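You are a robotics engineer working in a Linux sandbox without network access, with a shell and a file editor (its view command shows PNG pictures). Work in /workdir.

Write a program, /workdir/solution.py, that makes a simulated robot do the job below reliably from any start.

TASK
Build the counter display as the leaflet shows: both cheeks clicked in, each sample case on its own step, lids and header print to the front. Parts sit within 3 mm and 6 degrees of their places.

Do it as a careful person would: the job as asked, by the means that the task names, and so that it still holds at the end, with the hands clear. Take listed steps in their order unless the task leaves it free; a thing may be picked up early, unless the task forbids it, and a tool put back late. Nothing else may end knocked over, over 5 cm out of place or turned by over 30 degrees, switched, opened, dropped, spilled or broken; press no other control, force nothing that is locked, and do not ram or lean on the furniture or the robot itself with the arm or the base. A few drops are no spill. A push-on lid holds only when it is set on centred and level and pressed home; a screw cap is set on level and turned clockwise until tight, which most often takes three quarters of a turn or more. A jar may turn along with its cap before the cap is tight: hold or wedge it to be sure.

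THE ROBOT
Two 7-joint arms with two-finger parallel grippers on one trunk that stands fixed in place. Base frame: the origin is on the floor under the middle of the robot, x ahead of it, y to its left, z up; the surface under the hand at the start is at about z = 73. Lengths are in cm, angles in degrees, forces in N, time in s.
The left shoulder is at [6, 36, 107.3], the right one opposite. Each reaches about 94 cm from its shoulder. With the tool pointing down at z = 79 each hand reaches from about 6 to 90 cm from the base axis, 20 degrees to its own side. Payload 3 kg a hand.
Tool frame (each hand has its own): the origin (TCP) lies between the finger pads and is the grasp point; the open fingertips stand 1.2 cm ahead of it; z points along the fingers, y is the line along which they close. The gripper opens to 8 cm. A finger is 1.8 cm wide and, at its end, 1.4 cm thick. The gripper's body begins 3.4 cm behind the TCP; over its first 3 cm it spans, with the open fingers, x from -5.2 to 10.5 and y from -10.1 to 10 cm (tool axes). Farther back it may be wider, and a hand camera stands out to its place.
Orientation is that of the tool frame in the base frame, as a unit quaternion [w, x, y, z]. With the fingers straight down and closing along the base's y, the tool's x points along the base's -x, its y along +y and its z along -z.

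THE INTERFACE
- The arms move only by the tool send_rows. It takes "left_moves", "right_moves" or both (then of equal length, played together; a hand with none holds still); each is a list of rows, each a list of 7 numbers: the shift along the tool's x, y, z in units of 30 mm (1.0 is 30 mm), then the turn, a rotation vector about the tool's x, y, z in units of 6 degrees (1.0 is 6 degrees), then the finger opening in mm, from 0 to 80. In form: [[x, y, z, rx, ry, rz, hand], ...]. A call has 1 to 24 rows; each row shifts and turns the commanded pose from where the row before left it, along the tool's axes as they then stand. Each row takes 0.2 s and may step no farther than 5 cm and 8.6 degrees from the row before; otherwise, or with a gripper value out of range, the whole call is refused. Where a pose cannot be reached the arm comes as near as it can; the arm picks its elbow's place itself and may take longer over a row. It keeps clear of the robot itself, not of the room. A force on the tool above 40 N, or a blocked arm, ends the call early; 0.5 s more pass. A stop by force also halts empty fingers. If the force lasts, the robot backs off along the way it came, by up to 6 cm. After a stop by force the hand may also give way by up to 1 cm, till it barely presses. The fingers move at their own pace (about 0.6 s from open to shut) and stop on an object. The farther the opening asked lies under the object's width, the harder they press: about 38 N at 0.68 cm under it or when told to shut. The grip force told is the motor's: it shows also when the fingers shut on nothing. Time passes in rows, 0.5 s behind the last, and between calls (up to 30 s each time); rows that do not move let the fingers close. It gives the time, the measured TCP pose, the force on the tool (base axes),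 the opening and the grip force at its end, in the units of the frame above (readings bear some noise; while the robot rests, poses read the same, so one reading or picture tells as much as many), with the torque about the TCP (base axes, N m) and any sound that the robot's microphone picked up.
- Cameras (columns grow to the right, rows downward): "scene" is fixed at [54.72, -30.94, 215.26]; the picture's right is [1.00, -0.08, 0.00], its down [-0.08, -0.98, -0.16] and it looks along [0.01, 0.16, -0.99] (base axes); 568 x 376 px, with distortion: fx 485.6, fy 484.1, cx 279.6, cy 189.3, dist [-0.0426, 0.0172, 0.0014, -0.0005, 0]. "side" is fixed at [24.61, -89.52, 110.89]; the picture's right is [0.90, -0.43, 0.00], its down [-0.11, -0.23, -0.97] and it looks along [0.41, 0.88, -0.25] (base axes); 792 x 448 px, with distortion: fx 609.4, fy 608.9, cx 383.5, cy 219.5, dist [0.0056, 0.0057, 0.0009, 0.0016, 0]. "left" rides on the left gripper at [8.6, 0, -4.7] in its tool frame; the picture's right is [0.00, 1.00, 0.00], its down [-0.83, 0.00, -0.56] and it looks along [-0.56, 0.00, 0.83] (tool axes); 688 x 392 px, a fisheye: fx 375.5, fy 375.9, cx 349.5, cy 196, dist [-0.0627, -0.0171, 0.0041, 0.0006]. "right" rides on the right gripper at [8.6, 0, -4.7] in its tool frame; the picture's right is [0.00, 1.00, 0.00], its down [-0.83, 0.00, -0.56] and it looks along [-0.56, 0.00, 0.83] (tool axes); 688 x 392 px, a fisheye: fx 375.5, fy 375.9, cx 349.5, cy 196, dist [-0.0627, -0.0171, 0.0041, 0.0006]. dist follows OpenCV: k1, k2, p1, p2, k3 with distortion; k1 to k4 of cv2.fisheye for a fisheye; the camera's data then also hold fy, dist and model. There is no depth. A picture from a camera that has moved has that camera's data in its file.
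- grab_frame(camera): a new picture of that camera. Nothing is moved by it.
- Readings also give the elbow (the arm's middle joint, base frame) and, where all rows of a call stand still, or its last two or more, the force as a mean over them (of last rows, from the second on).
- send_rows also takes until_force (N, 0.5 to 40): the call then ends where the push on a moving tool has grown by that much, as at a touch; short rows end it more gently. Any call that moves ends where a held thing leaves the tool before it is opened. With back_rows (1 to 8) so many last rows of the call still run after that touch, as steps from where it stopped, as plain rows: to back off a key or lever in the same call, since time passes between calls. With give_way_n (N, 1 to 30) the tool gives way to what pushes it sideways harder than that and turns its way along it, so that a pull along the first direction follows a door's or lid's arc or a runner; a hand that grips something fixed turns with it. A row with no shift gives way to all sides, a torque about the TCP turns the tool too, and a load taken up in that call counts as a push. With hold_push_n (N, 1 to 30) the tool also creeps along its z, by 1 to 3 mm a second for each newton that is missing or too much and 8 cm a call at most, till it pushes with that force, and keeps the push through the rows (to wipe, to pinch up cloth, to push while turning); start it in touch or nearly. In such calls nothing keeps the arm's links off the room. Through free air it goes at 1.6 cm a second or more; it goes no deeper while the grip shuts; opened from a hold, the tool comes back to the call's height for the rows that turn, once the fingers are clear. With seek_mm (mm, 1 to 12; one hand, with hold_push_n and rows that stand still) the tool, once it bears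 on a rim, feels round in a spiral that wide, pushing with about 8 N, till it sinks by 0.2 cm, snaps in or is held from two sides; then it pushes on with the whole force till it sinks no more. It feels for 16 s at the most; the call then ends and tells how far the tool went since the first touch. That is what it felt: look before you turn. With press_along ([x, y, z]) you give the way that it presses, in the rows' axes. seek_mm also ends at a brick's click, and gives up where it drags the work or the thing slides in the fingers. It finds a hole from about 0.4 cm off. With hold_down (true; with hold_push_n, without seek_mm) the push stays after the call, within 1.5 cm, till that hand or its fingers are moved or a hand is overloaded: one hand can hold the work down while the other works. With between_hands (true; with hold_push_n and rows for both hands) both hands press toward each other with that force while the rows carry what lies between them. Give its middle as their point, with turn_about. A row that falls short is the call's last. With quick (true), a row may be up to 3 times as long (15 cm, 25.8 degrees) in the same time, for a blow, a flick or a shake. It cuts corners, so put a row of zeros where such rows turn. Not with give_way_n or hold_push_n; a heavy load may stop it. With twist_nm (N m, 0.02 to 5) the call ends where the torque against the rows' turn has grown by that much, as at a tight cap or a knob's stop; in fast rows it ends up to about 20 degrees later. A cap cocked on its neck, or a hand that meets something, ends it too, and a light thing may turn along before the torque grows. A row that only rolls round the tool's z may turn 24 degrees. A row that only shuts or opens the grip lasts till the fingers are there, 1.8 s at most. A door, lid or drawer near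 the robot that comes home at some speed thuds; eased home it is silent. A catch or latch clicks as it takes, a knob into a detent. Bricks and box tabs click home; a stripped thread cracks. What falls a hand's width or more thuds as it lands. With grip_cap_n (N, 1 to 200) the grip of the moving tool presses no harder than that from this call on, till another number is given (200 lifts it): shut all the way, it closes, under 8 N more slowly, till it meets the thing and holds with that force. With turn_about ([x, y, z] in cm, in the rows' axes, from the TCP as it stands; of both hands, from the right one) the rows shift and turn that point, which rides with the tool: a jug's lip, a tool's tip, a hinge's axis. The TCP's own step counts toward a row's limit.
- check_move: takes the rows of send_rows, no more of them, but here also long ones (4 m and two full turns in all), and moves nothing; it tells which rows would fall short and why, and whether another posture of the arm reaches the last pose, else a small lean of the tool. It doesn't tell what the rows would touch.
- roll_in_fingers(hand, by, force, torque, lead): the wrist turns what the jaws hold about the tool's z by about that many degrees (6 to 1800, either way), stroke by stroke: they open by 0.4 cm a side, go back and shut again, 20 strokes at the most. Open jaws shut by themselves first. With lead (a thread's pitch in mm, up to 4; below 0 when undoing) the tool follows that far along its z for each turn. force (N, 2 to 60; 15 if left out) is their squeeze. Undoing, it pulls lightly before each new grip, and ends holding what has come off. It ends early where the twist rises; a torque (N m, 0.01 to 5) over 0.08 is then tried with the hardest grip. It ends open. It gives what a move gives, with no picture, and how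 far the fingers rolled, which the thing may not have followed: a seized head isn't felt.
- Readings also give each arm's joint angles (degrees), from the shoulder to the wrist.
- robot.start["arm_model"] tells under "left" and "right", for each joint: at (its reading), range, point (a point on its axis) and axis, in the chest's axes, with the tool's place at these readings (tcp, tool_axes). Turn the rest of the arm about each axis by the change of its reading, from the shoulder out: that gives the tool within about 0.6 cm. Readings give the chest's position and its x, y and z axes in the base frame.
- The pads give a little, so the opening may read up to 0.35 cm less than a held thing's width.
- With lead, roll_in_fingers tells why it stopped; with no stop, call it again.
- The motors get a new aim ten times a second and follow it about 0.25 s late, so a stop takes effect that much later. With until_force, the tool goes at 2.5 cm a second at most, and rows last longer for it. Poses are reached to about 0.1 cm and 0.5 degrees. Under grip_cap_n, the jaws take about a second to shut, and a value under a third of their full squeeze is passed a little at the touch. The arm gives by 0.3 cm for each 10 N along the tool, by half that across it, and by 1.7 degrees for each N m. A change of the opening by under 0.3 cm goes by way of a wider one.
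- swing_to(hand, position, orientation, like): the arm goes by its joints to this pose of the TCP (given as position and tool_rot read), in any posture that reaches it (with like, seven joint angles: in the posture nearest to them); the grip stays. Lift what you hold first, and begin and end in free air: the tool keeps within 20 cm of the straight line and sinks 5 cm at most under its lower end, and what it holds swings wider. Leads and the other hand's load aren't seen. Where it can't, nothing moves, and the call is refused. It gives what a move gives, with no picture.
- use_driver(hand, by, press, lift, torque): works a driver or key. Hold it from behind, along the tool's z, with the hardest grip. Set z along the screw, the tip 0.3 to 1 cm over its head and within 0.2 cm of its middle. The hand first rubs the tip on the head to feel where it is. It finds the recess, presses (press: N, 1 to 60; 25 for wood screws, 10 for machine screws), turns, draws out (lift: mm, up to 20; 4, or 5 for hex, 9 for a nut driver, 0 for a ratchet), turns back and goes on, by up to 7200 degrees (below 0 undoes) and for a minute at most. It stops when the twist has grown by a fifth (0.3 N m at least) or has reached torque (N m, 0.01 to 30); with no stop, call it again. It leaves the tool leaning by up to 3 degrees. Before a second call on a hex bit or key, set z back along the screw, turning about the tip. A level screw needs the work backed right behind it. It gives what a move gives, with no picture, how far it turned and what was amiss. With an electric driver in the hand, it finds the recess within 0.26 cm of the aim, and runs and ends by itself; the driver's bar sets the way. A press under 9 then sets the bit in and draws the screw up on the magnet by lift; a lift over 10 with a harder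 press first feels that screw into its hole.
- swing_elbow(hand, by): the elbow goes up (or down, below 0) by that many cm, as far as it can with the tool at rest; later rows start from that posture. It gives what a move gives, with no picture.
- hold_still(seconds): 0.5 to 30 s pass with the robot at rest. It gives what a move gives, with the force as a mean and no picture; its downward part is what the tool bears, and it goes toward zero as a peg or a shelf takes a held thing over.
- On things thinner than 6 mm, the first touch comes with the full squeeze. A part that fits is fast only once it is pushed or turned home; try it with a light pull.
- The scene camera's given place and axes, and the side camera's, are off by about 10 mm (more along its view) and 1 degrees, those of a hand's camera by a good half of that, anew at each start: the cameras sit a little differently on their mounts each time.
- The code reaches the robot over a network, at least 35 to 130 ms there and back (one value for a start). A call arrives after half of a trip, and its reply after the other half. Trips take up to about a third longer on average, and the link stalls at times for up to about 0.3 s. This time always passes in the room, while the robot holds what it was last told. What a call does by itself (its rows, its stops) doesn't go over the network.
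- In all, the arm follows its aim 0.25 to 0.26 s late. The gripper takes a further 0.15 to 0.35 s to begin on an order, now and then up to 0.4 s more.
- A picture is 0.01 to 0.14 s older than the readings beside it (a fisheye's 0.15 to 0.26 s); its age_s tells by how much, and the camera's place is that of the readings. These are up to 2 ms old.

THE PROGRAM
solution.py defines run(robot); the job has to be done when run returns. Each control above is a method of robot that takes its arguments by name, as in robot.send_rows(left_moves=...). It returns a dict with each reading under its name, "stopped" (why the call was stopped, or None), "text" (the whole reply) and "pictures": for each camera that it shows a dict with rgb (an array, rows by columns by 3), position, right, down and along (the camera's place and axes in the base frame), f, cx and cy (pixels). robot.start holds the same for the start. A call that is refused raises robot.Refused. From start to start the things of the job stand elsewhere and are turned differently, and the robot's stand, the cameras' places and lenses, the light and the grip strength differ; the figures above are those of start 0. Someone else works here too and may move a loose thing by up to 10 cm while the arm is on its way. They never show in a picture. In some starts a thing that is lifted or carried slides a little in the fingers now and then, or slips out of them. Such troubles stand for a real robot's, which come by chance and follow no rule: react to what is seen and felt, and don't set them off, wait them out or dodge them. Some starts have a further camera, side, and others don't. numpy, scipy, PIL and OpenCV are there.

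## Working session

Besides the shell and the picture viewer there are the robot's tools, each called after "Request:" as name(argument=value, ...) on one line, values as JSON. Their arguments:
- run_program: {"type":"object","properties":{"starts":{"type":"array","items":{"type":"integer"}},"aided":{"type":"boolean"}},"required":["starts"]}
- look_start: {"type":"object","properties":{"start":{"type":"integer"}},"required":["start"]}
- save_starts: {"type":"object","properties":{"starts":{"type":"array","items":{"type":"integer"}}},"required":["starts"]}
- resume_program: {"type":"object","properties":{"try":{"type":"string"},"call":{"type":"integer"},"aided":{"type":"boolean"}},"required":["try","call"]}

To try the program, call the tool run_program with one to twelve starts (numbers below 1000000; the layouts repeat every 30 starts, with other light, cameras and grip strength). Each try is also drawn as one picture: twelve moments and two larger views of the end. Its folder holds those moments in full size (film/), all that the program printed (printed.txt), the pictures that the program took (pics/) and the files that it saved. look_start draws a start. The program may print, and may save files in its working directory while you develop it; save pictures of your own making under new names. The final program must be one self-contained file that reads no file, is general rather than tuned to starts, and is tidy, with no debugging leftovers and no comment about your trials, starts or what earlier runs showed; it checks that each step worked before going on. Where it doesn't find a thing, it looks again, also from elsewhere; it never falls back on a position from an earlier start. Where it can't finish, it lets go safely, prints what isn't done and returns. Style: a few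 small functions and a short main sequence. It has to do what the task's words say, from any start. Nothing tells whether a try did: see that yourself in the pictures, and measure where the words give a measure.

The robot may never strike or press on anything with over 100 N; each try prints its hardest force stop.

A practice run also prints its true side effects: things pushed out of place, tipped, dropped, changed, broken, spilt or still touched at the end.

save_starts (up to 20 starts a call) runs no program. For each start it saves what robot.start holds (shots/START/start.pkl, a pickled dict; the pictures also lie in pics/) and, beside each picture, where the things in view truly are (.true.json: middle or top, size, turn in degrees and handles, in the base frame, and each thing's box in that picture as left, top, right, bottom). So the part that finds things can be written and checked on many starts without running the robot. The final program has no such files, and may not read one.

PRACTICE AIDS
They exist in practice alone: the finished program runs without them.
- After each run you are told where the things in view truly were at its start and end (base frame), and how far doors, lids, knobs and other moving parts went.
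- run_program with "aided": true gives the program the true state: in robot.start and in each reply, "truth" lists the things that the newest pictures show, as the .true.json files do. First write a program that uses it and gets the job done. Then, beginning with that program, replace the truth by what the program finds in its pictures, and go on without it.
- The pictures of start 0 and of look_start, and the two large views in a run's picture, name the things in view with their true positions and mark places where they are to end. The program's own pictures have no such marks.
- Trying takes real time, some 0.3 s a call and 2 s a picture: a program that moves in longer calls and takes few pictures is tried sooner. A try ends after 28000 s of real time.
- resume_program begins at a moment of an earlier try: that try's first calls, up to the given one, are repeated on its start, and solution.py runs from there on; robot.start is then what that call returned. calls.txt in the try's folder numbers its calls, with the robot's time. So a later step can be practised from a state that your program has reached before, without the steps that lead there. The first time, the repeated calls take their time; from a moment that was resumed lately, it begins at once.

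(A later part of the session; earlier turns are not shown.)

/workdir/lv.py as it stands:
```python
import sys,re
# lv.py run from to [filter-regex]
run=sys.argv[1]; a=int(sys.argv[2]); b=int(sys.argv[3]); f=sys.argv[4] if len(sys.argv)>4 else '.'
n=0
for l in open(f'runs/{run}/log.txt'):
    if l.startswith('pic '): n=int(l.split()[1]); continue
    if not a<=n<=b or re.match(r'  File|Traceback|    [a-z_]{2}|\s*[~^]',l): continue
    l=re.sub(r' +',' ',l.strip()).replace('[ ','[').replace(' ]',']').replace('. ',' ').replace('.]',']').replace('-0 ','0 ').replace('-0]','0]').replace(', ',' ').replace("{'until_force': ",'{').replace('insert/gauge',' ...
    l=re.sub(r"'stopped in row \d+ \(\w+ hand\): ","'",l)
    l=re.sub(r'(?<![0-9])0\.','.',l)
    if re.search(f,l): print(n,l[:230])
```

```bash
cd /workdir && cat src/e_survey.py src/f_job.py
```

```text
# ---------------------------------------------------------------- surveying the kit

MOUNT_PLAY = (0.6, 0.6, 0.6, 0.7, 0.7, 0.7)        # sigmas of shifts and turns, as fit takes them
FOOT_PLAY = (0.3, 0.3, 0.001, 0.001, 0.001, 1)
STANDING = (0.4, 0.4, 0.02, 0.01, 1, 2)
IN_FINGERS = (0.03, 0.25, 0.25, 2, 0.2, 0.2)
SEATED = (0.05, 0.05, 0.2, 1, 0.5, 0.5)
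ON_BOARD = (0.4, 0.4, 0.02, 0.01, 0.01, 2)
ANYHOW = (0.4, 0.4, 0.4, 4, 4, 4)
ON_STEP = (0.3, 0.3, 0.01, 0.01, 0.01, 1)
# Looks of the left hand, mirrored for the right one: point on the board, distance, yaw, lean.
FOOT_LOOKS = (((-3, 0, 4), 30, 30, 10), ((-3, 0, 4), 27, 0, -15), ((0, 0, 4), 30, -50, 28),
              ((-2, 0, 4), 27, -90, 0), ((-4, 6, 4), 28, -90, -20))
SIDE_LOOKS = (((-4, 28, 4), 30, -10, -10), ((-12, 28, 4), 27, -90, -20), ((4, 28, 4), 27, -90, -20))
INNER_LOOKS = (((-4, 16, 4), 30, 0, -10), ((-2, 14, 4), 30, -90, 10))
LETTERED = 1.5                                     # least print contrast of a lettered face


def tour(bench, arm, looks, aside):
    return [bench.look(arm, bench.board, (x, arm.side * y, z), distance + abs(aside) / 5, arm.side * (yaw + aside), lean)
            for (x, y, z), distance, yaw, lean in looks]


def keep_looking(survey, *arguments):
    """Runs a survey, and again from other places while it does not find its things."""
    for aside in (0, 20):
        try:
            return survey(*arguments, aside)
        except Trouble as trouble:
            print(trouble)
    return survey(*arguments, -20)


def calibrate(bench, arm, views):
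    """Finds how a hand's camera really sits, so that all its views agree on where the foot is."""
    foot, corners, sightings = bench.foot, np.array([(-10, 7, 2), (-10, -7, 2), (9, 7, 10), (9, -7, 10)]), []
    for view in views:
        ghost = Part("foot", FOOT, foot.pose)
        search([view], bench.parts[1:], ghost, (2.4, 2.4, 2.4, 0, 0, 0), (0.3, 0.3, 0.6, 1, 1, 1), 3)
        fit([view], [ghost] + bench.parts[1:], {ghost: (0.7, 0.7, 0.7, 1.5, 1.5, 2)}, (7, 5, 3, 2))
        sightings.append((view.tool @ MOUNT, apply(inv(view.pose) @ ghost.pose, corners), support([view], [ghost], ghost) ** 2))

    def misses(x):
        mount, placed = pose(x[:3], x[3:6]), apply(foot.pose @ pose((*x[6:8], 0), (0, 0, x[8])), corners)
        return np.concatenate([weight * (apply(T @ mount, seen) - placed).ravel() / 0.15 for T, seen, weight in sightings]
                              + [x / (*MOUNT_PLAY, 2, 2, 3)])

    x = least_squares(misses, np.zeros(9), loss="soft_l1").x
    arm.camera.local, foot.local = MOUNT @ pose(x[:3], x[3:6]), foot.pose @ pose((*x[6:8], 0), (0, 0, x[8]))
    fit(views, bench.parts, {arm.camera: MOUNT_PLAY, foot: FOOT_PLAY}, (5, 3, 2, 2))
    if support(views, bench.parts, foot) < 0.7:
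        raise Trouble("the foot was not found")


def survey_foot(bench, cheeks, aside):
    """Finds the foot and the cheeks beside it, and calibrates both cameras."""
    foot, views = bench.foot, []
    foot.local, bench.parts = pose((62, 0, BOARD)), [foot]
    for side, arm in bench.arms.items():
        arm.go(tool((48 + aside / 4, side * 22, 114), 0, -8))
    overview = [arm.picture() for arm in bench.arms.values()]
    search(overview, [], foot, (20, 20, 0, 0, 0, 24), (1, 1, 1, 1, 1, 4), 5)
    for cheek, side in zip(cheeks, bench.arms):
        cheek.put(foot.pose @ pose((0, side * 16, 0), (0, 0, 90)))
        search(overview, [foot], cheek, (5, 8, 0, 0, 0, 8), (0.5, 1, 1, 1, 1, 4), 5)
    bench.parts, bench.board = [foot] + cheeks, foot.pose
    for arm, first in zip(bench.arms.values(), overview):
        bench.park(bench.arms[-arm.side])
        own = tour(bench, arm, FOOT_LOOKS, aside / 2)
        calibrate(bench, arm, own + [first])
        views += own
    bench.park(bench.arms[-1])
    for cheek in cheeks:
        search(views, [foot], cheek, (1.2, 6, 0, 0, 0, 3), (0.15, 0.3, 1, 1, 1, 1), 3)
        fit(views, bench.parts, {cheek: STANDING}, (2.5, 2, 2))
    free = {foot: FOOT_PLAY, **{cheek: STANDING for cheek in cheeks}, **{arm.camera: MOUNT_PLAY for arm in bench.arms.values()}}
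    fit(views + overview, bench.parts, free, (2.5, 2, 2))
    check_found(views, bench.parts, cheeks)
    bench.board = foot.pose
    return overview


def check_found(views, parts, sought, least=0.5):
    for part in sought:
        if support(views, parts, part) < least or not possible(views, parts, part):
            raise Trouble(f"the {part.name} was not found")


def survey_plates(bench, lips, header, overview, aside):
    """Finds the lips and the header on the left of the board."""
    views, frame = tour(bench, bench.arms[1], SIDE_LOOKS, aside) + overview[:1], bench.board
    known = [part for part in bench.parts if part not in lips + [header]]
    header.put(frame @ pose((0, 28, 0)))
    search(views + overview[1:], known, header, (18, 10, 0, 0, 0, 12), (0.6, 0.6, 1, 1, 1, 6), 5)
    search(views, known, header, (0.8, 0.8, 0, 0, 2, 4), (0.1, 0.2, 1, 1, 1, 1), 3)
    bench.parts = known + [header]
    fit(views, bench.parts, {header: STANDING}, (2.5, 2, 2))
    check_found(views, bench.parts, [header])
    seen = [Part(lips[0].name, LIP, T) for T in tops_of(views, frame, 1, lips[0], bench.parts)]
    if len(seen) < len(lips):
        raise Trouble("not all lips were found")
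    for lip in seen:
        fit(views, bench.parts + seen, {lip: ON_BOARD}, (2.5, 2))
    best = sorted(seen, key=lambda lip: -support(views, bench.parts + seen, lip))[:len(lips)]
    for lip, found in zip(lips, sorted(best, key=lambda lip: -lip.pose[0, 3])):
        lip.put(found.pose)
    bench.parts += lips
    check_found(views, bench.parts, lips)


def rails(board, plates):
    """The board's back rim, the table's front edge, and the pairs of rails between which the plates stand."""
    found = [Part("bound", boxes(size, gap=2), board) for size in ((14.2, 20, -44, 44, -1, 2.4), (-27, -20.5, -44, 44, -1, 0.8))]
    for plate in plates:
        half, height = {"cheek": (6, 1.2), "lip": (4.25, 1.2), "header": (4.25, 2.2)}[plate.kind]
        slot = plate.shape.size[0] / 2 + 0.1
        pair = [(s * slot, s * (slot + 0.65), -half, half, 0, height) for s in (1, -1)]
        found.append(Part("holder", boxes(*pair), upright(plate.pose)))
    return found


def survey_cases(bench, cases, aside):
    views = tour(bench, bench.arms[-1], SIDE_LOOKS, aside)
    locate(bench, views, cases, -1)
    check_found(views, bench.parts, cases, 0.6)


def tops_of(views, frame, side, part, known, flat=False, lift=0.0):
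    """Free poses at which a lip or case seems to stand or to lie flat, that high over the board; best first."""
    thick, long, high = part.shape.size
    size, lie = ((high, long, thick), pose((high / 2, 0, thick / 2), (0, -90, 0))) if flat else ((thick, long, high), np.eye(4))
    tops = [T @ lie for T in itertools.islice(find_tops(views, up(frame, lift), side, part.name.split()[0], size, known), 8)]
    return [T for T in tops if clearance(part.shape, T, [other for other in known if other.kind != part.kind]) > -0.1 - flat
            and all(norm(T[:3, 3] - other.pose[:3, 3]) > 1.5 + abs(lift) for other in known)
            and apply(inv(frame) @ T, part.shape.middle)[0] > -21]


def guesses(views, frame, side, part, known, fallen):
    """Rough poses of a part on one side of the board: standing on it, or else in other ways."""
    if part.kind in ("cheek", "header"):
        part.put(upright(part.pose))
        search(views, known, part, (10, 8, 1.2 * fallen, 0, 36 * fallen, 18), (0.6, 0.8, 1.2, 1, 6, 6), 5)
        return [part.pose]
    if not fallen:
        return tops_of(views, frame, side, part, known)[:4]
    found = [part.pose] + [T for flat, lift in itertools.product((True, False), (0, 1.2))
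                           for T in tops_of(views, frame, side, part, known, flat, lift)[:2]]
    for yaw in range(0, 180, 45) if part.kind == "case" else ():         # its glossy lid may mirror the lamps
        part.put(frame @ pose((-2, 24 * side, 2), (0, 0, yaw)) @ pose((4, 0, 0), (0, -90, 0)))
        search(views, [], part, (0.8, 15, 15, 20, 0, 0), (0.8, 0.8, 0.8, 5, 1, 1), 7)
        found.append(part.pose)
    return found


def possible(views, parts, part):
    """Whether a part can be at its pose: not in the board, not in another part, and a case where its colour shows."""
    points, others = apply(part.pose, part.shape.points), [other for other in parts if other is not part]
    lowest = BOARD - 1.2 * (apply(part.pose, part.shape.middle)[2] < BOARD + 1)          # beside the board it lies lower
    if min(clearance(part.shape, part.pose, others), points[:, 2].min() - lowest) < -0.35:
        return False
    if any((outside(apply(inv(other.pose), points), other.shape.solids) < 0.3).mean() > 0.5 for other in others):
        return False
    return part.kind != "case" or part.name.startswith(colour_of(views, others, part))


def refined(views, parts, part, T, tilted):
    """How well a part fits the views near a pose, and where."""
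    part.put(T)
    if tilted:
        search(views, parts, part, (2.8, 2, 1.2, 0, 36, 10), (0.4, 1, 0.4, 1, 6, 5), 5)
        search(views, parts, part, (0.4, 0.8, 0.4, 9, 4, 4), (0.2, 0.4, 0.2, 3, 2, 2), 3)
    else:
        search(views, parts, part, (2, 1.5, 0, 0, 0, 14), (0.2, 0.3, 1, 1, 1, 2), 3)
    fit(views, parts, {part: ANYHOW if tilted else ON_BOARD}, (3, 2, 2))
    return support(views, parts, part) * possible(views, parts, part), part.pose


def locate(bench, views, sought, side):
    """Finds parts on one side of the board; one that does not stand on it is sought lying or leaning."""
    known = [part for part in bench.parts if part not in sought]
    for fallen, part in itertools.product((False, True), reversed(sought)):
        known = [other for other in known if other is not part]
        found = [refined(views, known + [part], part, upright(part.pose), False)]
        if not fallen or found[0][0] < 0.75:
            found += [refined(views, known + [part], part, T, fallen) for T in guesses(views, bench.board, side, part, known, fallen)]
        score, best = max(found, key=lambda option: option[0])
        if fallen and part.kind == "case" and 0.4 < score < 0.85:
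            found += [refined(views, known + [part], part, best @ part.flip(axis), True) for axis in range(3)]
            score, best = max(found, key=lambda option: option[0])
        part.put(best)
        known += [part] * (score > 0.5)
    bench.parts = [part for part in sought if part not in known] + known


def side_of(bench, part):
    return 1 if apply(inv(bench.board), part.pose[:3, 3])[1] > 0 else -1


def relocate(bench, part, aside):
    """Seeks a part on its side of the board, and with it the neighbours that are no longer where they were."""
    side = side_of(bench, part)
    views = tour(bench, bench.arms[side], SIDE_LOOKS + INNER_LOOKS, aside)
    loose = [other for other in bench.parts if other.place is not None and other.base is None and side_of(bench, other) == side]
    locate(bench, views, [other for other in loose if other is part or support(views, bench.parts, other) < 0.5], side)
    check_found(views, bench.parts, [part], 0.6)


def read_face(bench, part, aside):
    """Turns the pose of a case or the header so that its lettered face is its front."""
    if abs(heading(part.pose)) > 90:
        part.put(part.pose @ turn(180))
    height, lean = part.shape.size[2], 4.5 * (part.kind == "header")
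    view = bench.look(bench.arms[side_of(bench, part)], part.pose, (-1.2, 0, 0.65 * height), 10 + height, aside, -abs(aside) / 2)
    if track([view], bench.parts, part, STANDING, (1, 1, 0, 0, lean, 6), (0.1, 0.1, 1, 1, 1.5, 1.5)) < 0.4:
        raise Trouble(f"the {part.name} is no longer where it was")
    contrast = print_contrast(view, part, bench.parts)
    if not contrast:
        raise Trouble(f"the face of the {part.name} cannot be seen")
    part.put(part.pose @ turn(180 * (contrast < LETTERED)))


def track_foot(bench, views):
    if track(views, bench.things(), bench.foot, FOOT_PLAY, (1.5, 1.5, 0, 0, 0, 4), (0.15, 0.15, 1, 1, 1, 1), 3) < 0.55:
        raise Trouble("the foot is no longer where it was")


def find_foot(bench, aside):
    """Looks for the foot with the free hands, far around if it is not where it was."""
    views = [bench.look(arm, bench.foot.pose, (0, 0, 4), 34, side * 35 + aside, 10, shy=bool(bench.arms[-side].load))
             for side, arm in bench.arms.items() if not arm.load]
    try:
        track_foot(bench, views)
    except Trouble:
        search(views, bench.things(), bench.foot, (12, 12, 0, 0, 0, 24), (0.8, 0.8, 1, 1, 1, 4), 5)
        track_foot(bench, views)


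# ---------------------------------------------------------------- moving a part

# gap: of the fingers around it; tips: heights of the fingertips on it, the deepest grip first; floor: how low
# over its place the fingertips may come; rim: how deep its place lies; rub: the force that takes it down;
# shown: the share of its outline that must be seen in its place.
Handling = collections.namedtuple("Handling", "gap tips floor rim rub shown")
HANDLING = {"cheek": Handling(3.0, (6.8, 7.8), 0, 1.2, 6, 0.5),
            "lip": Handling(2.2, (1.6,), 0, 4.5, 10, 0.62),
            "case": Handling(3.3, (4.5, 5.4, 6.35), 6.3, 5.8, 4, 0.4),
            "header": Handling(3.0, (11.4, 12.1, 12.8), 0, 6.3, 10, 0.62)}


def tip_height(grip):
    return grip[2, 3] - 1.2 * abs(grip[2, 2]) - 0.9 * abs(grip[2, 0])


def stance(part):
    """The pose that a hand goes by; a part that leans but little is drawn upright by the fingers."""
    return upright(part.pose) if abs(part.pose[2, 0]) < 0.1 else part.pose


def grips(bench, part):
    """Hands and their poses on the top edge of a part, the deepest and plainest first."""
    own, heights = side_of(bench, part), HANDLING[part.kind].tips
    if part.kind == "cheek":
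        options = [(own, tool((0, 0.3, 0), -90, 15), tips) for tips in heights]
    else:
        options = itertools.product((own, -own), (1, -1), (0, 1.25, -1.25, 2.5, -2.5, 3.5, 5.4), range(0, 95, 5), heights)
        options = [(side, tool((0, side * facing * offset, 0), -90 * side * facing, lean), tips)
                   for side, facing, offset, lean, tips
                   in sorted(options, key=lambda o: 6 * (o[0] != own) - 15 * o[1] + abs(o[2]) + o[3] / 6 + 4 * o[4])]
    return [(bench.arms[side], up(T, tips - tip_height(T))) for side, T, tips in options]


def leeway(bench, part, opening, T):
    """How near the open hand comes to the board and the other parts on its way down to a pose."""
    shape, others = hand_shape(opening), [other for other in bench.parts if other is not part]
    return min(apply(T, shape.points)[:, 2].min() - BOARD, *(clearance(shape, up(T, rise), others) for rise in (0, 2, 5)))


def choose_grip(bench, part, goal, rim, can_take):
    """A hand and grip with which a part can be taken and then let down at the goal."""
    way, options = HANDLING[part.kind], grips(bench, part)
    alone = [Part(part.name, part.shape)]
    for least, height in ((0.2, 3.5), (0.2, 2), (0, 1.5)):
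        for arm, grip in options:
            top, end = up(goal @ grip, rim + height), up(goal @ grip, max(0, way.floor - tip_height(grip)))
            if (arm.reaches(top) and arm.reaches(end) and can_take(arm, grip, top[2, 3], least)
                    and clearance(hand_shape(way.gap), grip, alone) > 0.3 and leeway(bench, part, way.gap, end) > least):
                return arm, grip
    raise Trouble(f"no hand can take the {part.name} to its place")


def take_hold(arm, part, grip):
    """Shuts the fingers on a part, which they square up with the hand."""
    arm.fingers(0)
    if not 0.5 * part.shape.size[0] < arm.width < part.shape.size[0] + 0.5:
        raise Trouble(f"the fingers missed the {part.name}")
    _, y, z, roll, _, _ = six(grip @ inv(arm.pose) @ part.pose)
    arm.load = part
    part.put(arm.pose @ inv(grip) @ pose((0, y, z), (roll, 0, 0)), arm)


def pick(bench, part, goal, rim):
    """Grips a part for a move to the goal; one that stands on the board is looked at once more from just above."""
    way = HANDLING[part.kind]

    def can_take(arm, grip, level, least):
        T = stance(part) @ grip
        return arm.reaches(T) and arm.reaches(up(T, level - T[2, 3])) and leeway(bench, part, way.gap, T) > least

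    arm, grip = choose_grip(bench, part, goal, rim, can_take)
    above = way.tips[-1] + 3.5 - tip_height(grip)
    arm.opening = way.gap + next((more for more in (1, 0.5) if leeway(bench, part, way.gap + more, stance(part) @ grip) > 0.6), 0)
    bench.travel(arm, stance(part) @ up(grip, above))
    lean = 5 * (part.kind == "header")
    if part.base is None and track([arm.picture()], bench.parts, part, (0.2, 0.02, 0.01, 0.01, 0.2 + lean / 5, 1),
                                   (0.6, 0, 0, 0, lean, 2), (0.05, 1, 1, 1, 0.5, 1)) < 0.42:
        raise Trouble(f"the {part.name} is no longer where it was")
    part.origin = stance(part)
    arm.go(part.origin @ up(grip, above - 0.5))
    if arm.feel(part.origin @ grip, 4, 0.5):
        raise Trouble(f"the fingers met something at the {part.name}")
    take_hold(arm, part, grip)


def let_go(arm, base=None):
    part, arm.load = arm.load, None
    part.put(part.pose, base)
    arm.fingers(min(8, max(HANDLING[part.kind].gap, arm.width + 0.7)))
    arm.go(up(arm.aim, 5.5), 2)


def side_view(bench, arm, part):
    """The free hand's picture of a part, slantwise from the front; both hands also find the foot anew."""
    cheek = part.kind == "cheek"
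    frame = pose(apply(part.pose, (0, 4 * cheek, 3)), (0, 0, heading(bench.foot.pose)))
    view = bench.look(bench.arms[-arm.side], frame, (0, 0, 0), 28, arm.side * (40 + 20 * cheek), 28, shy=True)
    track_foot(bench, [view, arm.picture()])
    return view


def gauge(bench, arm):
    """Measures how the load lies in the fingers."""
    view = side_view(bench, arm, arm.load)
    if track([view], bench.things(), arm.load, IN_FINGERS, (0, 1.5, 3.6, 9, 0, 0), (1, 0.1, 0.1, 1.5, 1, 1)) < 0.5:
        raise Trouble(f"the {arm.load.name} cannot be made out in the fingers")


def beside(bench, part, gap):
    """A part's place; for a cheek that much farther from the steps."""
    return bench.foot.pose @ pose((0, gap * np.sign(part.place[1, 3]), 0)) @ part.place


def leave_row(bench, arm):
    """Takes a case out of the row and away from the board's edges, so that it is raised where nothing loose stands."""
    x, y, z = apply(inv(bench.board), arm.load.pose[:3, 3])
    if abs(y) > 17 and z < 3:
        for shift in ((0, AISLE * np.sign(y) - y, 3.5 - z), (np.clip(x, -5, 3) - x, 0, 0)):
            goal = pose(bench.board[:3, :3] @ shift) @ arm.aim
            path = [up(T, goal[2, 3] - T[2, 3]) for T in steps(arm.aim, goal, 1)]
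            for T in list(itertools.takewhile(lambda T: arm.reaches(T) and bench.room(arm, T) > 0.5, path))[-1:]:
                arm.go(T)


def hover(bench, arm):
    """Carries the load over its place."""
    part = arm.load
    poses = [up(beside(bench, part, 1.3), HANDLING[part.kind].rim + height) @ inv(part.local) for height in (3.5, 2.5, 1.5)]
    arm.go(up(arm.aim, 2), 0.7)
    if part.kind == "case":
        leave_row(bench, arm)
    bench.travel(arm, next((T for T in poses if arm.reaches(T)), poses[-1]))


def enter(arm, home):
    """Dips the load's near corner into the opening, feels for the end wall and levels it there."""
    part, way = arm.load, HANDLING[arm.load.kind]
    near, half = np.sign(apply(inv(part.local), MOUNT[:3, 3])[1]), part.shape.size[1] / 2
    tilt = math.degrees(0.6 / half)
    push, play = (0.45, 0.12) if part.kind == "cheek" else (0.15, -0.05)    # past the wall, and back from it

    def hand(outward, height, tilt):
        corner = pose((0, near * (half + outward), way.rim + height), (-near * tilt, 0, 0))
        return home @ corner @ pose((0, -near * half, 0)) @ inv(part.local)

    arm.settle(hand(-0.45, 0.7, tilt))
    if arm.feel(hand(-0.45, -0.6, tilt), 3):
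        return False
    arm.feel(hand(push, -0.6, tilt), 3, 0.08)
    outward = near * apply(inv(home) @ part.pose, (0, near * half, 0))[1] - half
    arm.feel(hand(max(outward - play, -0.05), -0.6, 0), 5, angle=1)
    return apply(inv(home) @ part.pose, (0, -near * half, 0))[2] < way.rim - 0.3


def slot_in(bench, arm):
    """Lets a plate down into its slots, and presses a cheek until it snaps; tells whether that worked."""
    part, snaps = arm.load, arm.snaps
    home = beside(bench, part, 0.1)
    if not enter(arm, home):
        return False
    arm.lower(part.pose[2, 3] - home[2, 3] + 0.6, HANDLING[part.kind].rub)
    if part.kind == "lip" and part.pose[2, 3] - home[2, 3] > 0.35:      # with both ends in, it will slide down by itself
        gauge(bench, arm)
        return apply(inv(home) @ part.pose, [(0, -6.55, 0), (0, 6.55, 0)])[:, 2].max() < HANDLING["lip"].rim - 0.8
    if part.kind != "cheek":
        return part.pose[2, 3] - home[2, 3] < 0.35
    for force in (18, 26):
        if arm.snaps == snaps and part.pose[2, 3] - home[2, 3] < 0.6:
            arm.lower(1.4, force, 0.15)
    part.clicked = arm.snaps > snaps
    return part.clicked


def set_down(bench, arm):
    """Lowers a case behind its lip, clear of the next step; tells whether it got there."""
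    part, way = arm.load, HANDLING["case"]
    home, lowest = bench.foot.pose @ part.place, way.floor - tip_height(inv(part.local))

    def steer(x, height):
        for _ in range(8):
            arm.go(home @ pose((x, 0, height)) @ inv(part.local), 2)
            if norm(apply(inv(home), part.pose[:3, 3])[:2] - (x, 0)) < 0.08:
                break

    steer(-0.2, min(part.pose[2, 3] - home[2, 3], way.rim + 1))
    if arm.feel(home @ pose((-0.2, 0, max(lowest, 0.4))) @ inv(part.local), way.rub):
        return False
    if lowest > 0.4:            # the fingers may go no deeper: the case slides down, and they take it by its top
        grip = up(inv(part.local), lowest)
        arm.load = None
        part.put(up(part.pose, home[2, 3] - part.pose[2, 3]))
        arm.fingers(way.gap)
        take_hold(arm, part, grip)
        arm.go(up(arm.aim, 0.3))
    steer(0, 0.15)
    return True


def insert(bench, arm):
    """Takes the load to its place; a case is only gauged if it does not go in at once."""
    part = arm.load
    if part.kind == "case":
        if (abs(six(inv(bench.foot.pose @ part.place) @ part.pose)) < (1, 1, 1, 9, 9, 9)).all():
            arm.go(up(arm.aim, 0.35))
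        else:
            hover(bench, arm)
            track_foot(bench, [arm.picture()])
        if set_down(bench, arm):
            return
    for _ in range(3):
        hover(bench, arm)
        gauge(bench, arm)
        if (set_down if part.kind == "case" else slot_in)(bench, arm):
            return
    raise Trouble(f"the {part.name} does not go in")


def inspect(bench, arm, part):
    """Measures how a part that has been let go sits in its place, and which way a case faces."""
    part.put(bench.foot.pose @ part.place, bench.foot)
    if part.kind == "case":
        views = [arm.picture(), bench.look(arm, part.pose, (-1.2, 0, 5.2), 20, 0, 10)]
        track_foot(bench, views)
        seen = track(views, bench.things(), part, ON_STEP, (0.6, 0.5, 0, 0, 0, 4), (0.1, 0.1, 1, 1, 1, 1))
        if (print_contrast(views[1], part, bench.parts) or LETTERED) < LETTERED:
            part.local = part.local @ turn(180)
    else:
        seen = track([side_view(bench, arm, part)], bench.things(), part, SEATED, (0, 0, 2, 4, 0, 0), (1, 1, 0.1, 1, 1, 1))
    if seen < HANDLING[part.kind].shown:
        part.put(part.pose)
        raise Trouble(f"the {part.name} is not to be seen in its place")
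    if part.kind != "case" and sits_right(bench, part):
        part.local = part.place


def sits_right(bench, part):
    if part.base is not bench.foot:
        return False
    x, y, z, roll, _, yaw = six(inv(part.place) @ part.local)
    if part.kind == "case":
        return math.hypot(x, y) < 0.14 and abs(yaw) < 4
    return part.clicked if part.kind == "cheek" else -0.6 < z < 0.3 and abs(roll) < 3


def make_room(bench, plate):
    """Slides the header inward along its holder, or a lip outward, so that a hand gets at the lip's middle."""
    y = apply(inv(bench.board), plate.pose[:3, 3])[1]
    goal = pose(bench.board[:3, 1] * ({"header": 20, "lip": 30.6}[plate.kind] - y)) @ upright(plate.pose)
    if not isinstance(plate.base, Arm):
        pick(bench, plate, goal, 0)
    arm = plate.base
    arm.go(up(arm.aim, 0.15))
    arm.go(up(goal, 0.15) @ inv(plate.local), 1)
    arm.lower(0.6, 3)
    let_go(arm)
    plate.origin = plate.pose
    if plate.kind == "header":
        read_face(bench, plate, 0)
    return True
```

```bash
cd /workdir && cat src/g_rescue.py src/h_main.py
```

```text
# ---------------------------------------------------------------- a lip or case that has fallen over

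# The open fingers only just span a case: the near one pushes it along at its middle while the far one is
# let down behind it.  Push, depth and tilt on that way:
WEDGE = ((-0.6, -2.5, 6), (-0.6, 0.5, 6), (1.5, 0.4, 5.5), (2.3, 0.4, 0), (2.7, 1.4, 0))
SPREAD = 4.0                                       # of fingers that press on a part to draw it along
LYING = (0.02, 0.3, 0.3, 2, 0.3, 0.3)
APPROACH = pose((12, 0, -9))                       # from where a hand comes to take a part from the other one


def lies(part):
    return abs(part.pose[2, 0]) > {"lip": 0.26, "case": 0.75}.get(part.kind, 1)


def lying_frame(part):
    """A frame in the middle of a lying part: y along it, z out of a case's upper face or straight up."""
    middle = part.pose @ pose((0, 0, part.shape.middle[2]))
    return middle @ pose(rot=(0, 90 * np.sign(middle[2, 0]), 0)) if part.kind == "case" else upright(middle)


def flat_on_board(case):
    frame = lying_frame(case)
    return up(upright(frame), BOARD + 1.25 - frame[2, 3]) @ inv(frame) @ case.pose


def propped(case):
    """Whether a lying case rests on something, where it would tip or turn under the fingers."""
    frame = lying_frame(case)
    return frame[2, 2] < 0.997 or frame[2, 3] > BOARD + 1.65


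def facing_away(T):
    """That pose made upright, and turned round if it faces the robot."""
    return upright(T) @ turn(180 * (abs(heading(T)) > 90))


def obstacles(bench, part):
    """What may be in the way at a part, the nearest first."""
    others = bench.rails + [other for other in bench.parts if other is not part]
    return sorted(others, key=lambda other: clearance(part.shape, part.pose, [other]))


def clear(shape, T, others, margin):
    return all(clearance(shape, T, [other]) > margin for other in others)


def edge_grip(arm, part, others):
    """An opening and a way down by which a hand can take a lying part by its long edges; or None."""
    frame, options = lying_frame(part), []
    sides = sorted((frame, frame @ turn(180)), key=lambda T: -arm.side * T[1, 1] + T[0, 1] / 2)
    if part.kind == "lip":
        width, drop = 3.8 * abs(part.pose[2, 0]), 1.9 * abs(part.pose[2, 2]) + 0.15
        for depth, side, lean, offset in itertools.product((0.8, 0.4, 0, -0.5), sides, (20, 10, 0), (5, 4.2, 5.6, 3.5)):
            T = side @ tool((0, offset, 0), -90, lean)
            tips = max(BOARD + 0.1, frame[2, 3] + offset * (side[:3, 1] @ part.pose[:3, 1]) * part.pose[2, 1] - drop - depth)
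            options.append((round(width + 1.8, 1), [up(T, tips + rise - tip_height(T)) for rise in (3.5, 0)]))
    elif not propped(part):
        top = 1.2 if part.pose[2, 0] > 0 else 0.95          # the upper edge of its sides, on which the lid stands
        for side, way in itertools.product(sides, (1, -1)):
            if clear(part.shape, pose(-way * WEDGE[-1][0] * side[:3, 0]) @ part.pose, others, -0.5):
                options.append((8.0, [side @ pose((way * (4 - push), 0, top - depth), (0, way * tilt, 0))
                                      @ tool((-way * 4.015, 0, 1.2), -90) for push, depth, tilt in WEDGE]))
    return next(((opening, path) for opening, path in options
                 if all(arm.reaches(T) and clear(hand_shape(opening), T, others, 0.1) for T in path[::-1])), None)


def look_down(bench, arm, part):
    """Measures a lying part anew from above; a case that seems about flat on the board is taken to be so."""
    frame = lying_frame(part)
    if part.kind == "case" and not propped(part) and frame[2, 3] > BOARD + 0.8:
        part.put(flat_on_board(part))
    view = bench.look(arm, facing_away(frame), (0, 0, 1), 20, -90 * arm.side, -20)
    if track([view], bench.parts, part, LYING, (0, 2, 2, 9, 0, 0), (1, 0.2, 0.2, 3, 1, 1), 3) < 0.6:
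        raise Trouble(f"the {part.name} is no longer where it was")
    return view


def read_upper_face(bench, part, view):
    """Turns the pose of a lying case to match its lid; if that is underneath, its ends have kept their sides."""
    if part.pose[:3, 1] @ (bench.board if part.origin is None else part.origin)[:3, 1] < 0:
        part.put(part.pose @ part.flip(0))
    if part.pose[2, 0] < 0:
        part.put(part.pose @ part.flip(1))
    lid_down = part.pose
    options = [(LETTERED + 0.3, lid_down)]
    for axis in (1, 2):
        part.put(lid_down @ part.flip(axis))
        fit([view], bench.parts, {part: LYING}, (4, 3, 2))
        options.append((print_contrast(view, part, bench.parts) or 0, part.pose))
    part.put(max(options, key=lambda option: option[0])[1])
    fit([view], bench.parts, {part: LYING}, (4, 3, 2))


def draw_along(bench, arm, path):
    """Sets the fingertips on what lies under the first pose, and presses on it along the others."""
    arm.opening = SPREAD
    bench.travel(arm, up(path[0], 1.5))
    if arm.lower(2.8, 3):
        arm.send([up(T, arm.aim[2, 3] - T[2, 3]) for T in path], hold_push_n=6)
        arm.aim = arm.pose
    arm.go(up(arm.aim, 3))


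def drag_ways(bench, arm, part, frame, others):
    """Free ways of a lying part's frame to spots at which it can be gripped, the shortest first."""
    lie, landed = (inv(frame) @ T for T in (part.pose, flat_on_board(part) if part.kind == "case" else part.pose))
    snug = min(0, clearance(part.shape, part.pose, others)) - 0.2
    x0, y0, z, _, _, yaw0 = six(inv(bench.board) @ frame)

    def at(x, y, yaw):
        return bench.board @ pose((x, y, z), (0, 0, yaw))

    spots = itertools.product(x0 + np.arange(-24, 25, 2), [*(y0 + np.arange(-28, 29, 2)), AISLE * arm.side], (yaw0, 0))
    for x, y, yaw in sorted(spots, key=lambda spot: abs(np.subtract(spot, (x0, y0, yaw0))) @ (1, 1, 0.1)):
        goal = at(x, y, yaw)
        if (-15.5 < x < 14 and 10 < y * arm.side < 42.5 and clear(part.shape, goal @ landed, others, min(snug, -0.3))
                and all(edge_grip(arm, Part(part.name, part.shape, pose((miss, miss, 0)) @ goal @ landed), others)
                        for miss in (0.3, -0.3))):
            for corner in itertools.starmap(at, itertools.product((x, x0, x - 4), (y, y0), (yaw, yaw0))):
                path = steps(frame, corner, 0.5, 3) + steps(corner, goal, 0.5, 3)
                if all(clear(part.shape, T @ lie, others, snug) for T in path[::2]):
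                    yield [frame] + path


def drag(bench, arm, part):
    """Draws a lying part to the nearest spot at which it can be gripped."""
    frame, others = facing_away(lying_frame(part)), obstacles(bench, part)
    top = apply(inv(frame) @ part.pose, part.shape.points)[:, 2].max() + 0.15
    hands = [tool((aside * part.shape.size[2] / 6, along, top + 1.2)) for along in (0, 2, -2) for aside in (0, 1, -1)]
    if part.kind == "case":
        hands += [tool((0, along, top + 1.2), -90 * arm.side) for along in (0, 2, -2)]
    for path in drag_ways(bench, arm, part, frame, others):
        for hand in hands:
            if all(arm.reaches(T @ hand) and clear(hand_shape(SPREAD), T @ hand, others, 0.05) for T in path[::2]):
                draw_along(bench, arm, [T @ hand for T in path])
                part.put(path[-1] @ inv(frame) @ part.pose)
                return
    raise Trouble(f"the {part.name} lies where the fingers cannot get at it")


def stand_up(bench, part):
    """Tips a case that leans on something back onto its bottom, by its highest edge."""
    high = np.sign(part.pose[2, 0]) * 1.25
    frame = upright(part.pose @ pose((-high, 0, 0)))
    start, end = facing_away(part.pose @ pose((high, 0, 8))), facing_away(frame @ pose((2 * high, 0, 8)))
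    draw_along(bench, bench.arms[side_of(bench, part)], [T @ tool((0, 0, 1.2)) for T in [start] + steps(start, end, 0.2)])
    part.put(frame @ pose((high, 0, 0)))


def squeezed(lip, width):
    """The pose into which shut fingers turn a lying lip about its length: upright, flat or as slanted as it lay."""
    middle = lip.pose @ (lip.flip(1) if lip.pose[2, 2] < 0 else np.eye(4)) @ pose(lip.shape.middle)
    slant = math.degrees(math.atan2(-middle[2, 0], middle[2, 2]))
    wanted = 0 if width < 2 else slant if width < 3.62 else math.copysign(90, slant)
    return middle @ pose(rot=(0, wanted - slant, 0)) @ pose(-lip.shape.middle)


def fetch(bench, part):
    """Takes up a lying lip or case by its long edges; a lip that only leans may be drawn upright by that."""
    arm = bench.arms[side_of(bench, part)]
    view = look_down(bench, arm, part)
    if not edge_grip(arm, part, obstacles(bench, part)):
        drag(bench, arm, part)
        keep_looking(relocate, bench, part)
        view = look_down(bench, arm, part)
    if part.kind == "case":
        read_upper_face(bench, part, view)
    frame, grip = lying_frame(part), edge_grip(arm, part, obstacles(bench, part))
    if not grip:
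        raise Trouble(f"the fingers find no room at the {part.name}")
    arm.opening, path = grip
    part.origin = part.pose
    bench.travel(arm, up(path[0], 0.6))
    arm.settle(path[0])
    for T in path[1:]:
        arm.feel(T, 10 if part.kind == "case" else 3, 0.12)
    arm.fingers(0)
    hand = arm.pose
    arm.go(up(arm.aim, 2), 0.7)
    if arm.width < (7 if part.kind == "case" else 0.15):
        raise Trouble(f"the fingers missed the {part.name}")
    centred = pose(frame[:3, 0] * apply(inv(frame), hand[:3, 3])[0])
    part.put(arm.pose @ inv(hand) @ centred @ (part.pose if part.kind == "case" else squeezed(part, arm.width)), arm)
    if part.kind == "lip" and inv(part.local)[1, 3] * arm.side < 0:
        part.local = part.local @ part.flip(2)
    arm.load, part.origin = part, hand @ part.local


def meeting(giver, taker, grip):
    """A pose of the giving hand at which both hands are equally far from an easy posture; None if there is none."""
    easy = {side: pose(rot=(0, -25, 0)) @ tool((0, 0, 0), -90 * side) for side in (1, -1)}
    half = six(inv(easy[giver.side]) @ easy[taker.side] @ inv(giver.load.local @ grip))[3:] / 2
    for x, y in itertools.product((56, 60), (0, 5, 10)):
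        T = pose((x, giver.side * y, 103)) @ easy[giver.side] @ pose(rot=half)
        taking = T @ giver.load.local @ grip
        if norm(half) < 60 and giver.reaches(T) and taker.reaches(taking) and taker.reaches(taking @ APPROACH):
            return T
    return None


def taking_grip(bench, giver, taker):
    """A grip on the giver's load that keeps the hands well apart and will do at the load's place."""
    part, way = giver.load, HANDLING[giver.load.kind]

    def can_take(arm, grip, *_):
        return (arm is taker and meeting(giver, taker, grip) is not None
                and clearance(hand_shape(way.gap + 1), part.pose @ grip, [giver]) > apart)

    for apart in (1.5, 1, 0.5):
        with contextlib.suppress(Trouble):
            return choose_grip(bench, part, bench.foot.pose @ part.place, way.rim, can_take)[1]
    raise Trouble(f"the other hand cannot take over the {part.name}")


def withdraw(bench, arm, start):
    """Draws an open hand off a part that the other one holds, and parks it."""
    if norm((arm.aim - start)[:3, 3]) < 6:
        arm.go(start @ pose((0, 0, -4.5)), 0.7)
    arm.go(start @ APPROACH)
    bench.park(arm)


def hand_over(bench, giver):
    """Passes a part that is held by its long edges to the other hand, which takes it by its top."""
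    part, taker, way = giver.load, bench.arms[-giver.side], HANDLING[giver.load.kind]
    grip = taking_grip(bench, giver, taker)
    bench.park(taker)
    bench.untwist(taker)
    bench.travel(giver, meeting(giver, taker, grip))
    taker.opening, views = way.gap + 1, [giver.picture()]
    bench.travel(taker, part.pose @ grip @ APPROACH)
    try:
        for _ in range(2):
            views.append(taker.picture())
            if track(views, bench.things(), part, ANYHOW, (1.5, 1.5, 0.3, 0, 12, 12), (0.15, 0.3, 0.3, 1, 3, 2), 3) < 0.5:
                raise Trouble(f"the {part.name} cannot be made out in the fingers")
            grip = taking_grip(bench, giver, taker)
            taker.go(part.pose @ up(grip, way.tips[-1] + 3.5 - tip_height(grip)), 2)
        if taker.feel(part.pose @ grip, 4, 0.5):
            raise Trouble(f"the fingers met something at the {part.name}")
        take_hold(taker, part, grip)
    except Trouble:
        taker.fingers(way.gap + 1)
        withdraw(bench, taker, part.pose @ grip)
        raise
    giver.load, part.origin = None, bench.board @ pose((-10.5, 15.5 * taker.side, 0))
    giver.fingers(min(8.0, giver.width + 1))
    withdraw(bench, giver, giver.aim)


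# ---------------------------------------------------------------- the job

COLOURS = ("black", "red", "yellow", "green", "blue")          # the leaflet's order, from the front
PATIENCE = 4                                                   # how often the same trouble is put up with


def take(bench, part):
    """Gets a part into a hand; a lip that has fallen among the others is left for last."""
    if part.base is None and part.kind == "lip" and lies(part):
        other = next((lip for lip in bench.parts if lip.kind == "lip" and lip.base is None and not lies(lip)), part)
        part.local, other.local, part.origin = other.local, part.local, other.origin
    if part.base is None and lies(part):
        fetch(bench, part)
        return
    if part.base is None and part.kind == "case" and abs(part.pose[2, 0]) > 0.3:
        stand_up(bench, part)
    if part.base is None and part.kind in ("case", "header"):
        keep_looking(read_face, bench, part)
    pick(bench, part, bench.foot.pose @ part.place, HANDLING[part.kind].rim)


def put_in(bench, part):
    """Takes a part from wherever it is to its place; tells whether it then sits right."""
    if not sits_right(bench, part):
        if not isinstance(part.base, Arm):
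            take(bench, part)
        if part.base.width > part.shape.size[0] + 1.7:
            hand_over(bench, part.base)
        arm = part.base
        insert(bench, arm)
        let_go(arm, bench.foot)
        inspect(bench, arm, part)
    return sits_right(bench, part)


def put_back(bench, arm):
    """Sets the load down where it was taken from."""
    goal = arm.load.origin @ inv(arm.load.local)
    bench.travel(arm, up(goal, 11))
    arm.feel(up(goal, -1), 5)
    let_go(arm)


def back_off(arm):
    """Opens an empty hand that may still be around something, and lifts it clear."""
    if not arm.load and arm.opening < 8:
        arm.fingers(max(arm.opening, 3.3))
        with contextlib.suppress(OutOfReach):
            arm.go(up(arm.aim, 5), 2)


def look_again(bench, part):
    """Finds the foot and a part anew after a failed step: in the fingers, in its place or on the board."""
    over_place = part.base is not None or norm((part.pose - bench.foot.pose @ part.place)[:2, 3]) < 3
    if part.base is None and part.origin is not None:
        part.put(part.origin)
    for arm in bench.arms.values():
        back_off(arm)
        bench.untwist(arm)
    keep_looking(find_foot, bench)
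    if isinstance(part.base, Arm):
        return
    side = side_of(bench, part)
    if over_place:
        with contextlib.suppress(Trouble):
            return inspect(bench, bench.arms[side], part)
        part.put(part.origin)
    keep_looking(relocate, bench, part)


def persist(step, bench, part):
    """Repeats a step on a part until it has worked; a grip with which it fails twice is given up."""
    lost, holders, troubles = False, [None], collections.Counter()
    for _ in range(12):
        try:
            if lost:
                if isinstance(part.base, Arm) and holders[-2:] == [part.base] * 2:
                    put_back(bench, part.base)
                    holders.append(None)
                look_again(bench, part)
            if step(bench, part):
                return
            lost = False
        except Trouble as trouble:
            print(trouble)
            lost, holders = True, holders + [part.base]
            troubles[str(trouble)] += 1
            if troubles[str(trouble)] > PATIENCE:
                break
    raise Trouble(f"the {part.name} could not be put in")


def clear_hands(bench):
    """Sets down what a hand still holds, where it was taken from, and parks both hands."""
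    for arm in bench.arms.values():
        with contextlib.suppress(Trouble):
            if arm.load:
                put_back(bench, arm)
        with contextlib.suppress(Trouble):
            back_off(arm)
            bench.park(arm)


def kit():
    """The parts with their places on the foot, in the leaflet's order."""
    cheeks = [Part(f"{name} cheek", cheek_shape(side), place=pose((0, side * 7, 0.6), (0, 0, 90)))
              for name, side in (("left", 1), ("right", -1))]
    lips = [Part("white lip", LIP, place=pose((4 * step - 10, 0, 1.8 + 2 * step))) for step in range(5)]
    cases = [Part(f"{colour} case", CASE, place=pose((4 * step - 8, 0, 1.8 + 2 * step))) for step, colour in enumerate(COLOURS)]
    return cheeks, lips, cases, Part("header", HEADER, place=pose((10, 0, 9.8)))


def run(robot):
    bench = Bench(robot)
    cheeks, lips, cases, header = kit()
    parts = cheeks + lips + cases + [header]
    try:
        overview = keep_looking(survey_foot, bench, cheeks)
        keep_looking(survey_plates, bench, lips, header, overview)
        keep_looking(survey_cases, bench, cases)
        bench.rails = rails(bench.board, cheeks + lips + [header])
        for part in parts:
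            if part is lips[0]:
                for plate in [header] + [lip for lip in lips if abs(lip.pose[0, 3] - header.pose[0, 3]) < 11]:
                    persist(make_room, bench, plate)
            persist(put_in, bench, part)
    except (Trouble, robot.Refused) as trouble:
        print(f"Stopped: {trouble}.  Not in place:", ", ".join(part.name for part in parts if not sits_right(bench, part)))
    clear_hands(bench)
```

```bash
cd /workdir && cat f.sh ed.py && ls runs | tail -5 && tail -40 runs/028_start127/printed.txt | cut -c1-220
```

```text
f () 
{ 
    python lv.py $1 $2 $3 '^(r|l) |PRINT|GRIP|TRACK|FOUND' | sed -E 's/ e \[[^]]*\]//; s/\] \[[^]]*\] w/] w/' | cut -c1-${4:-150}
}
g () 
{ 
    python lv.py $1 $2 $3 "$4" | sed -E 's/ e \[[^]]*\]//; s/\] \[[^]]*\] w/] w/; s/ t [0-9.]+//' | cut -c1-${5:-130}
}
def sub(f, a, b, n=1):
    s=open(f).read(); assert s.count(a)>=1, (f,a); assert n==0 or s.count(a)==n, (f,a,s.count(a)); open(f,'w').write(s.replace(a,b))
def swap(f, start, end, text):
    s=open(f).read(); a=s.index(start); b=s.index(end,a+1) if end else len(s); open(f,'w').write(s[:a]+text+s[b:])
A,B,C,D,E,F,G,H,Z=['src/'+n+'.py' for n in 'a_geometry b_vision c_find d_arms e_survey f_job g_rescue h_main z_dev'.split()]
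026_start125
027_start126
027_start128
028_start127
028_start131
STAGED black case [ -2.2 -15.    8. ]
the black case slipped out of the right hand | pic 32
the right hand does not reach far enough | pic 39
the black case lies where the fingers cannot get at it | pic 47
the black case lies where the fingers cannot get at it | pic 55
GAVE UP the black case could not be put in | pic 55
STAGED red case [  4.  -15.   11.1]
the red case slipped out of the right hand | pic 57
the red case was not found | pic 64
the red case was not found | pic 69
the red case was not found | pic 76
the red case was not found | pic 81
GAVE UP the red case could not be put in | pic 81
STAGED yellow case [ -7.5 -22.7   8.9]
the yellow case slipped out of the right hand | pic 83
the other hand cannot take over the yellow case | pic 97
the other hand cannot take over the yellow case | pic 98
GAVE UP the yellow case could not be put in | pic 98
the green case is no longer where it was | pic 99
the green case is no longer where it was | pic 100
the green case is no longer where it was | pic 101
the foot is no longer where it was | pic 103
the green case was not found | pic 110
the green case was not found | pic 115
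the foot is no longer where it was | pic 117
the green case was not found | pic 124
the green case was not found | pic 129
GAVE UP the green case could not be put in | pic 129
the blue case is no longer where it was | pic 130
the blue case is no longer where it was | pic 131
the blue case is no longer where it was | pic 132
the foot is no longer where it was | pic 134
the blue case is no longer where it was | pic 142
the blue case is no longer where it was | pic 143
the blue case is no longer where it was | pic 144
GAVE UP the blue case could not be put in | pic 144
t 1417.5 pics 144 cpu 1058 | pic 144
```

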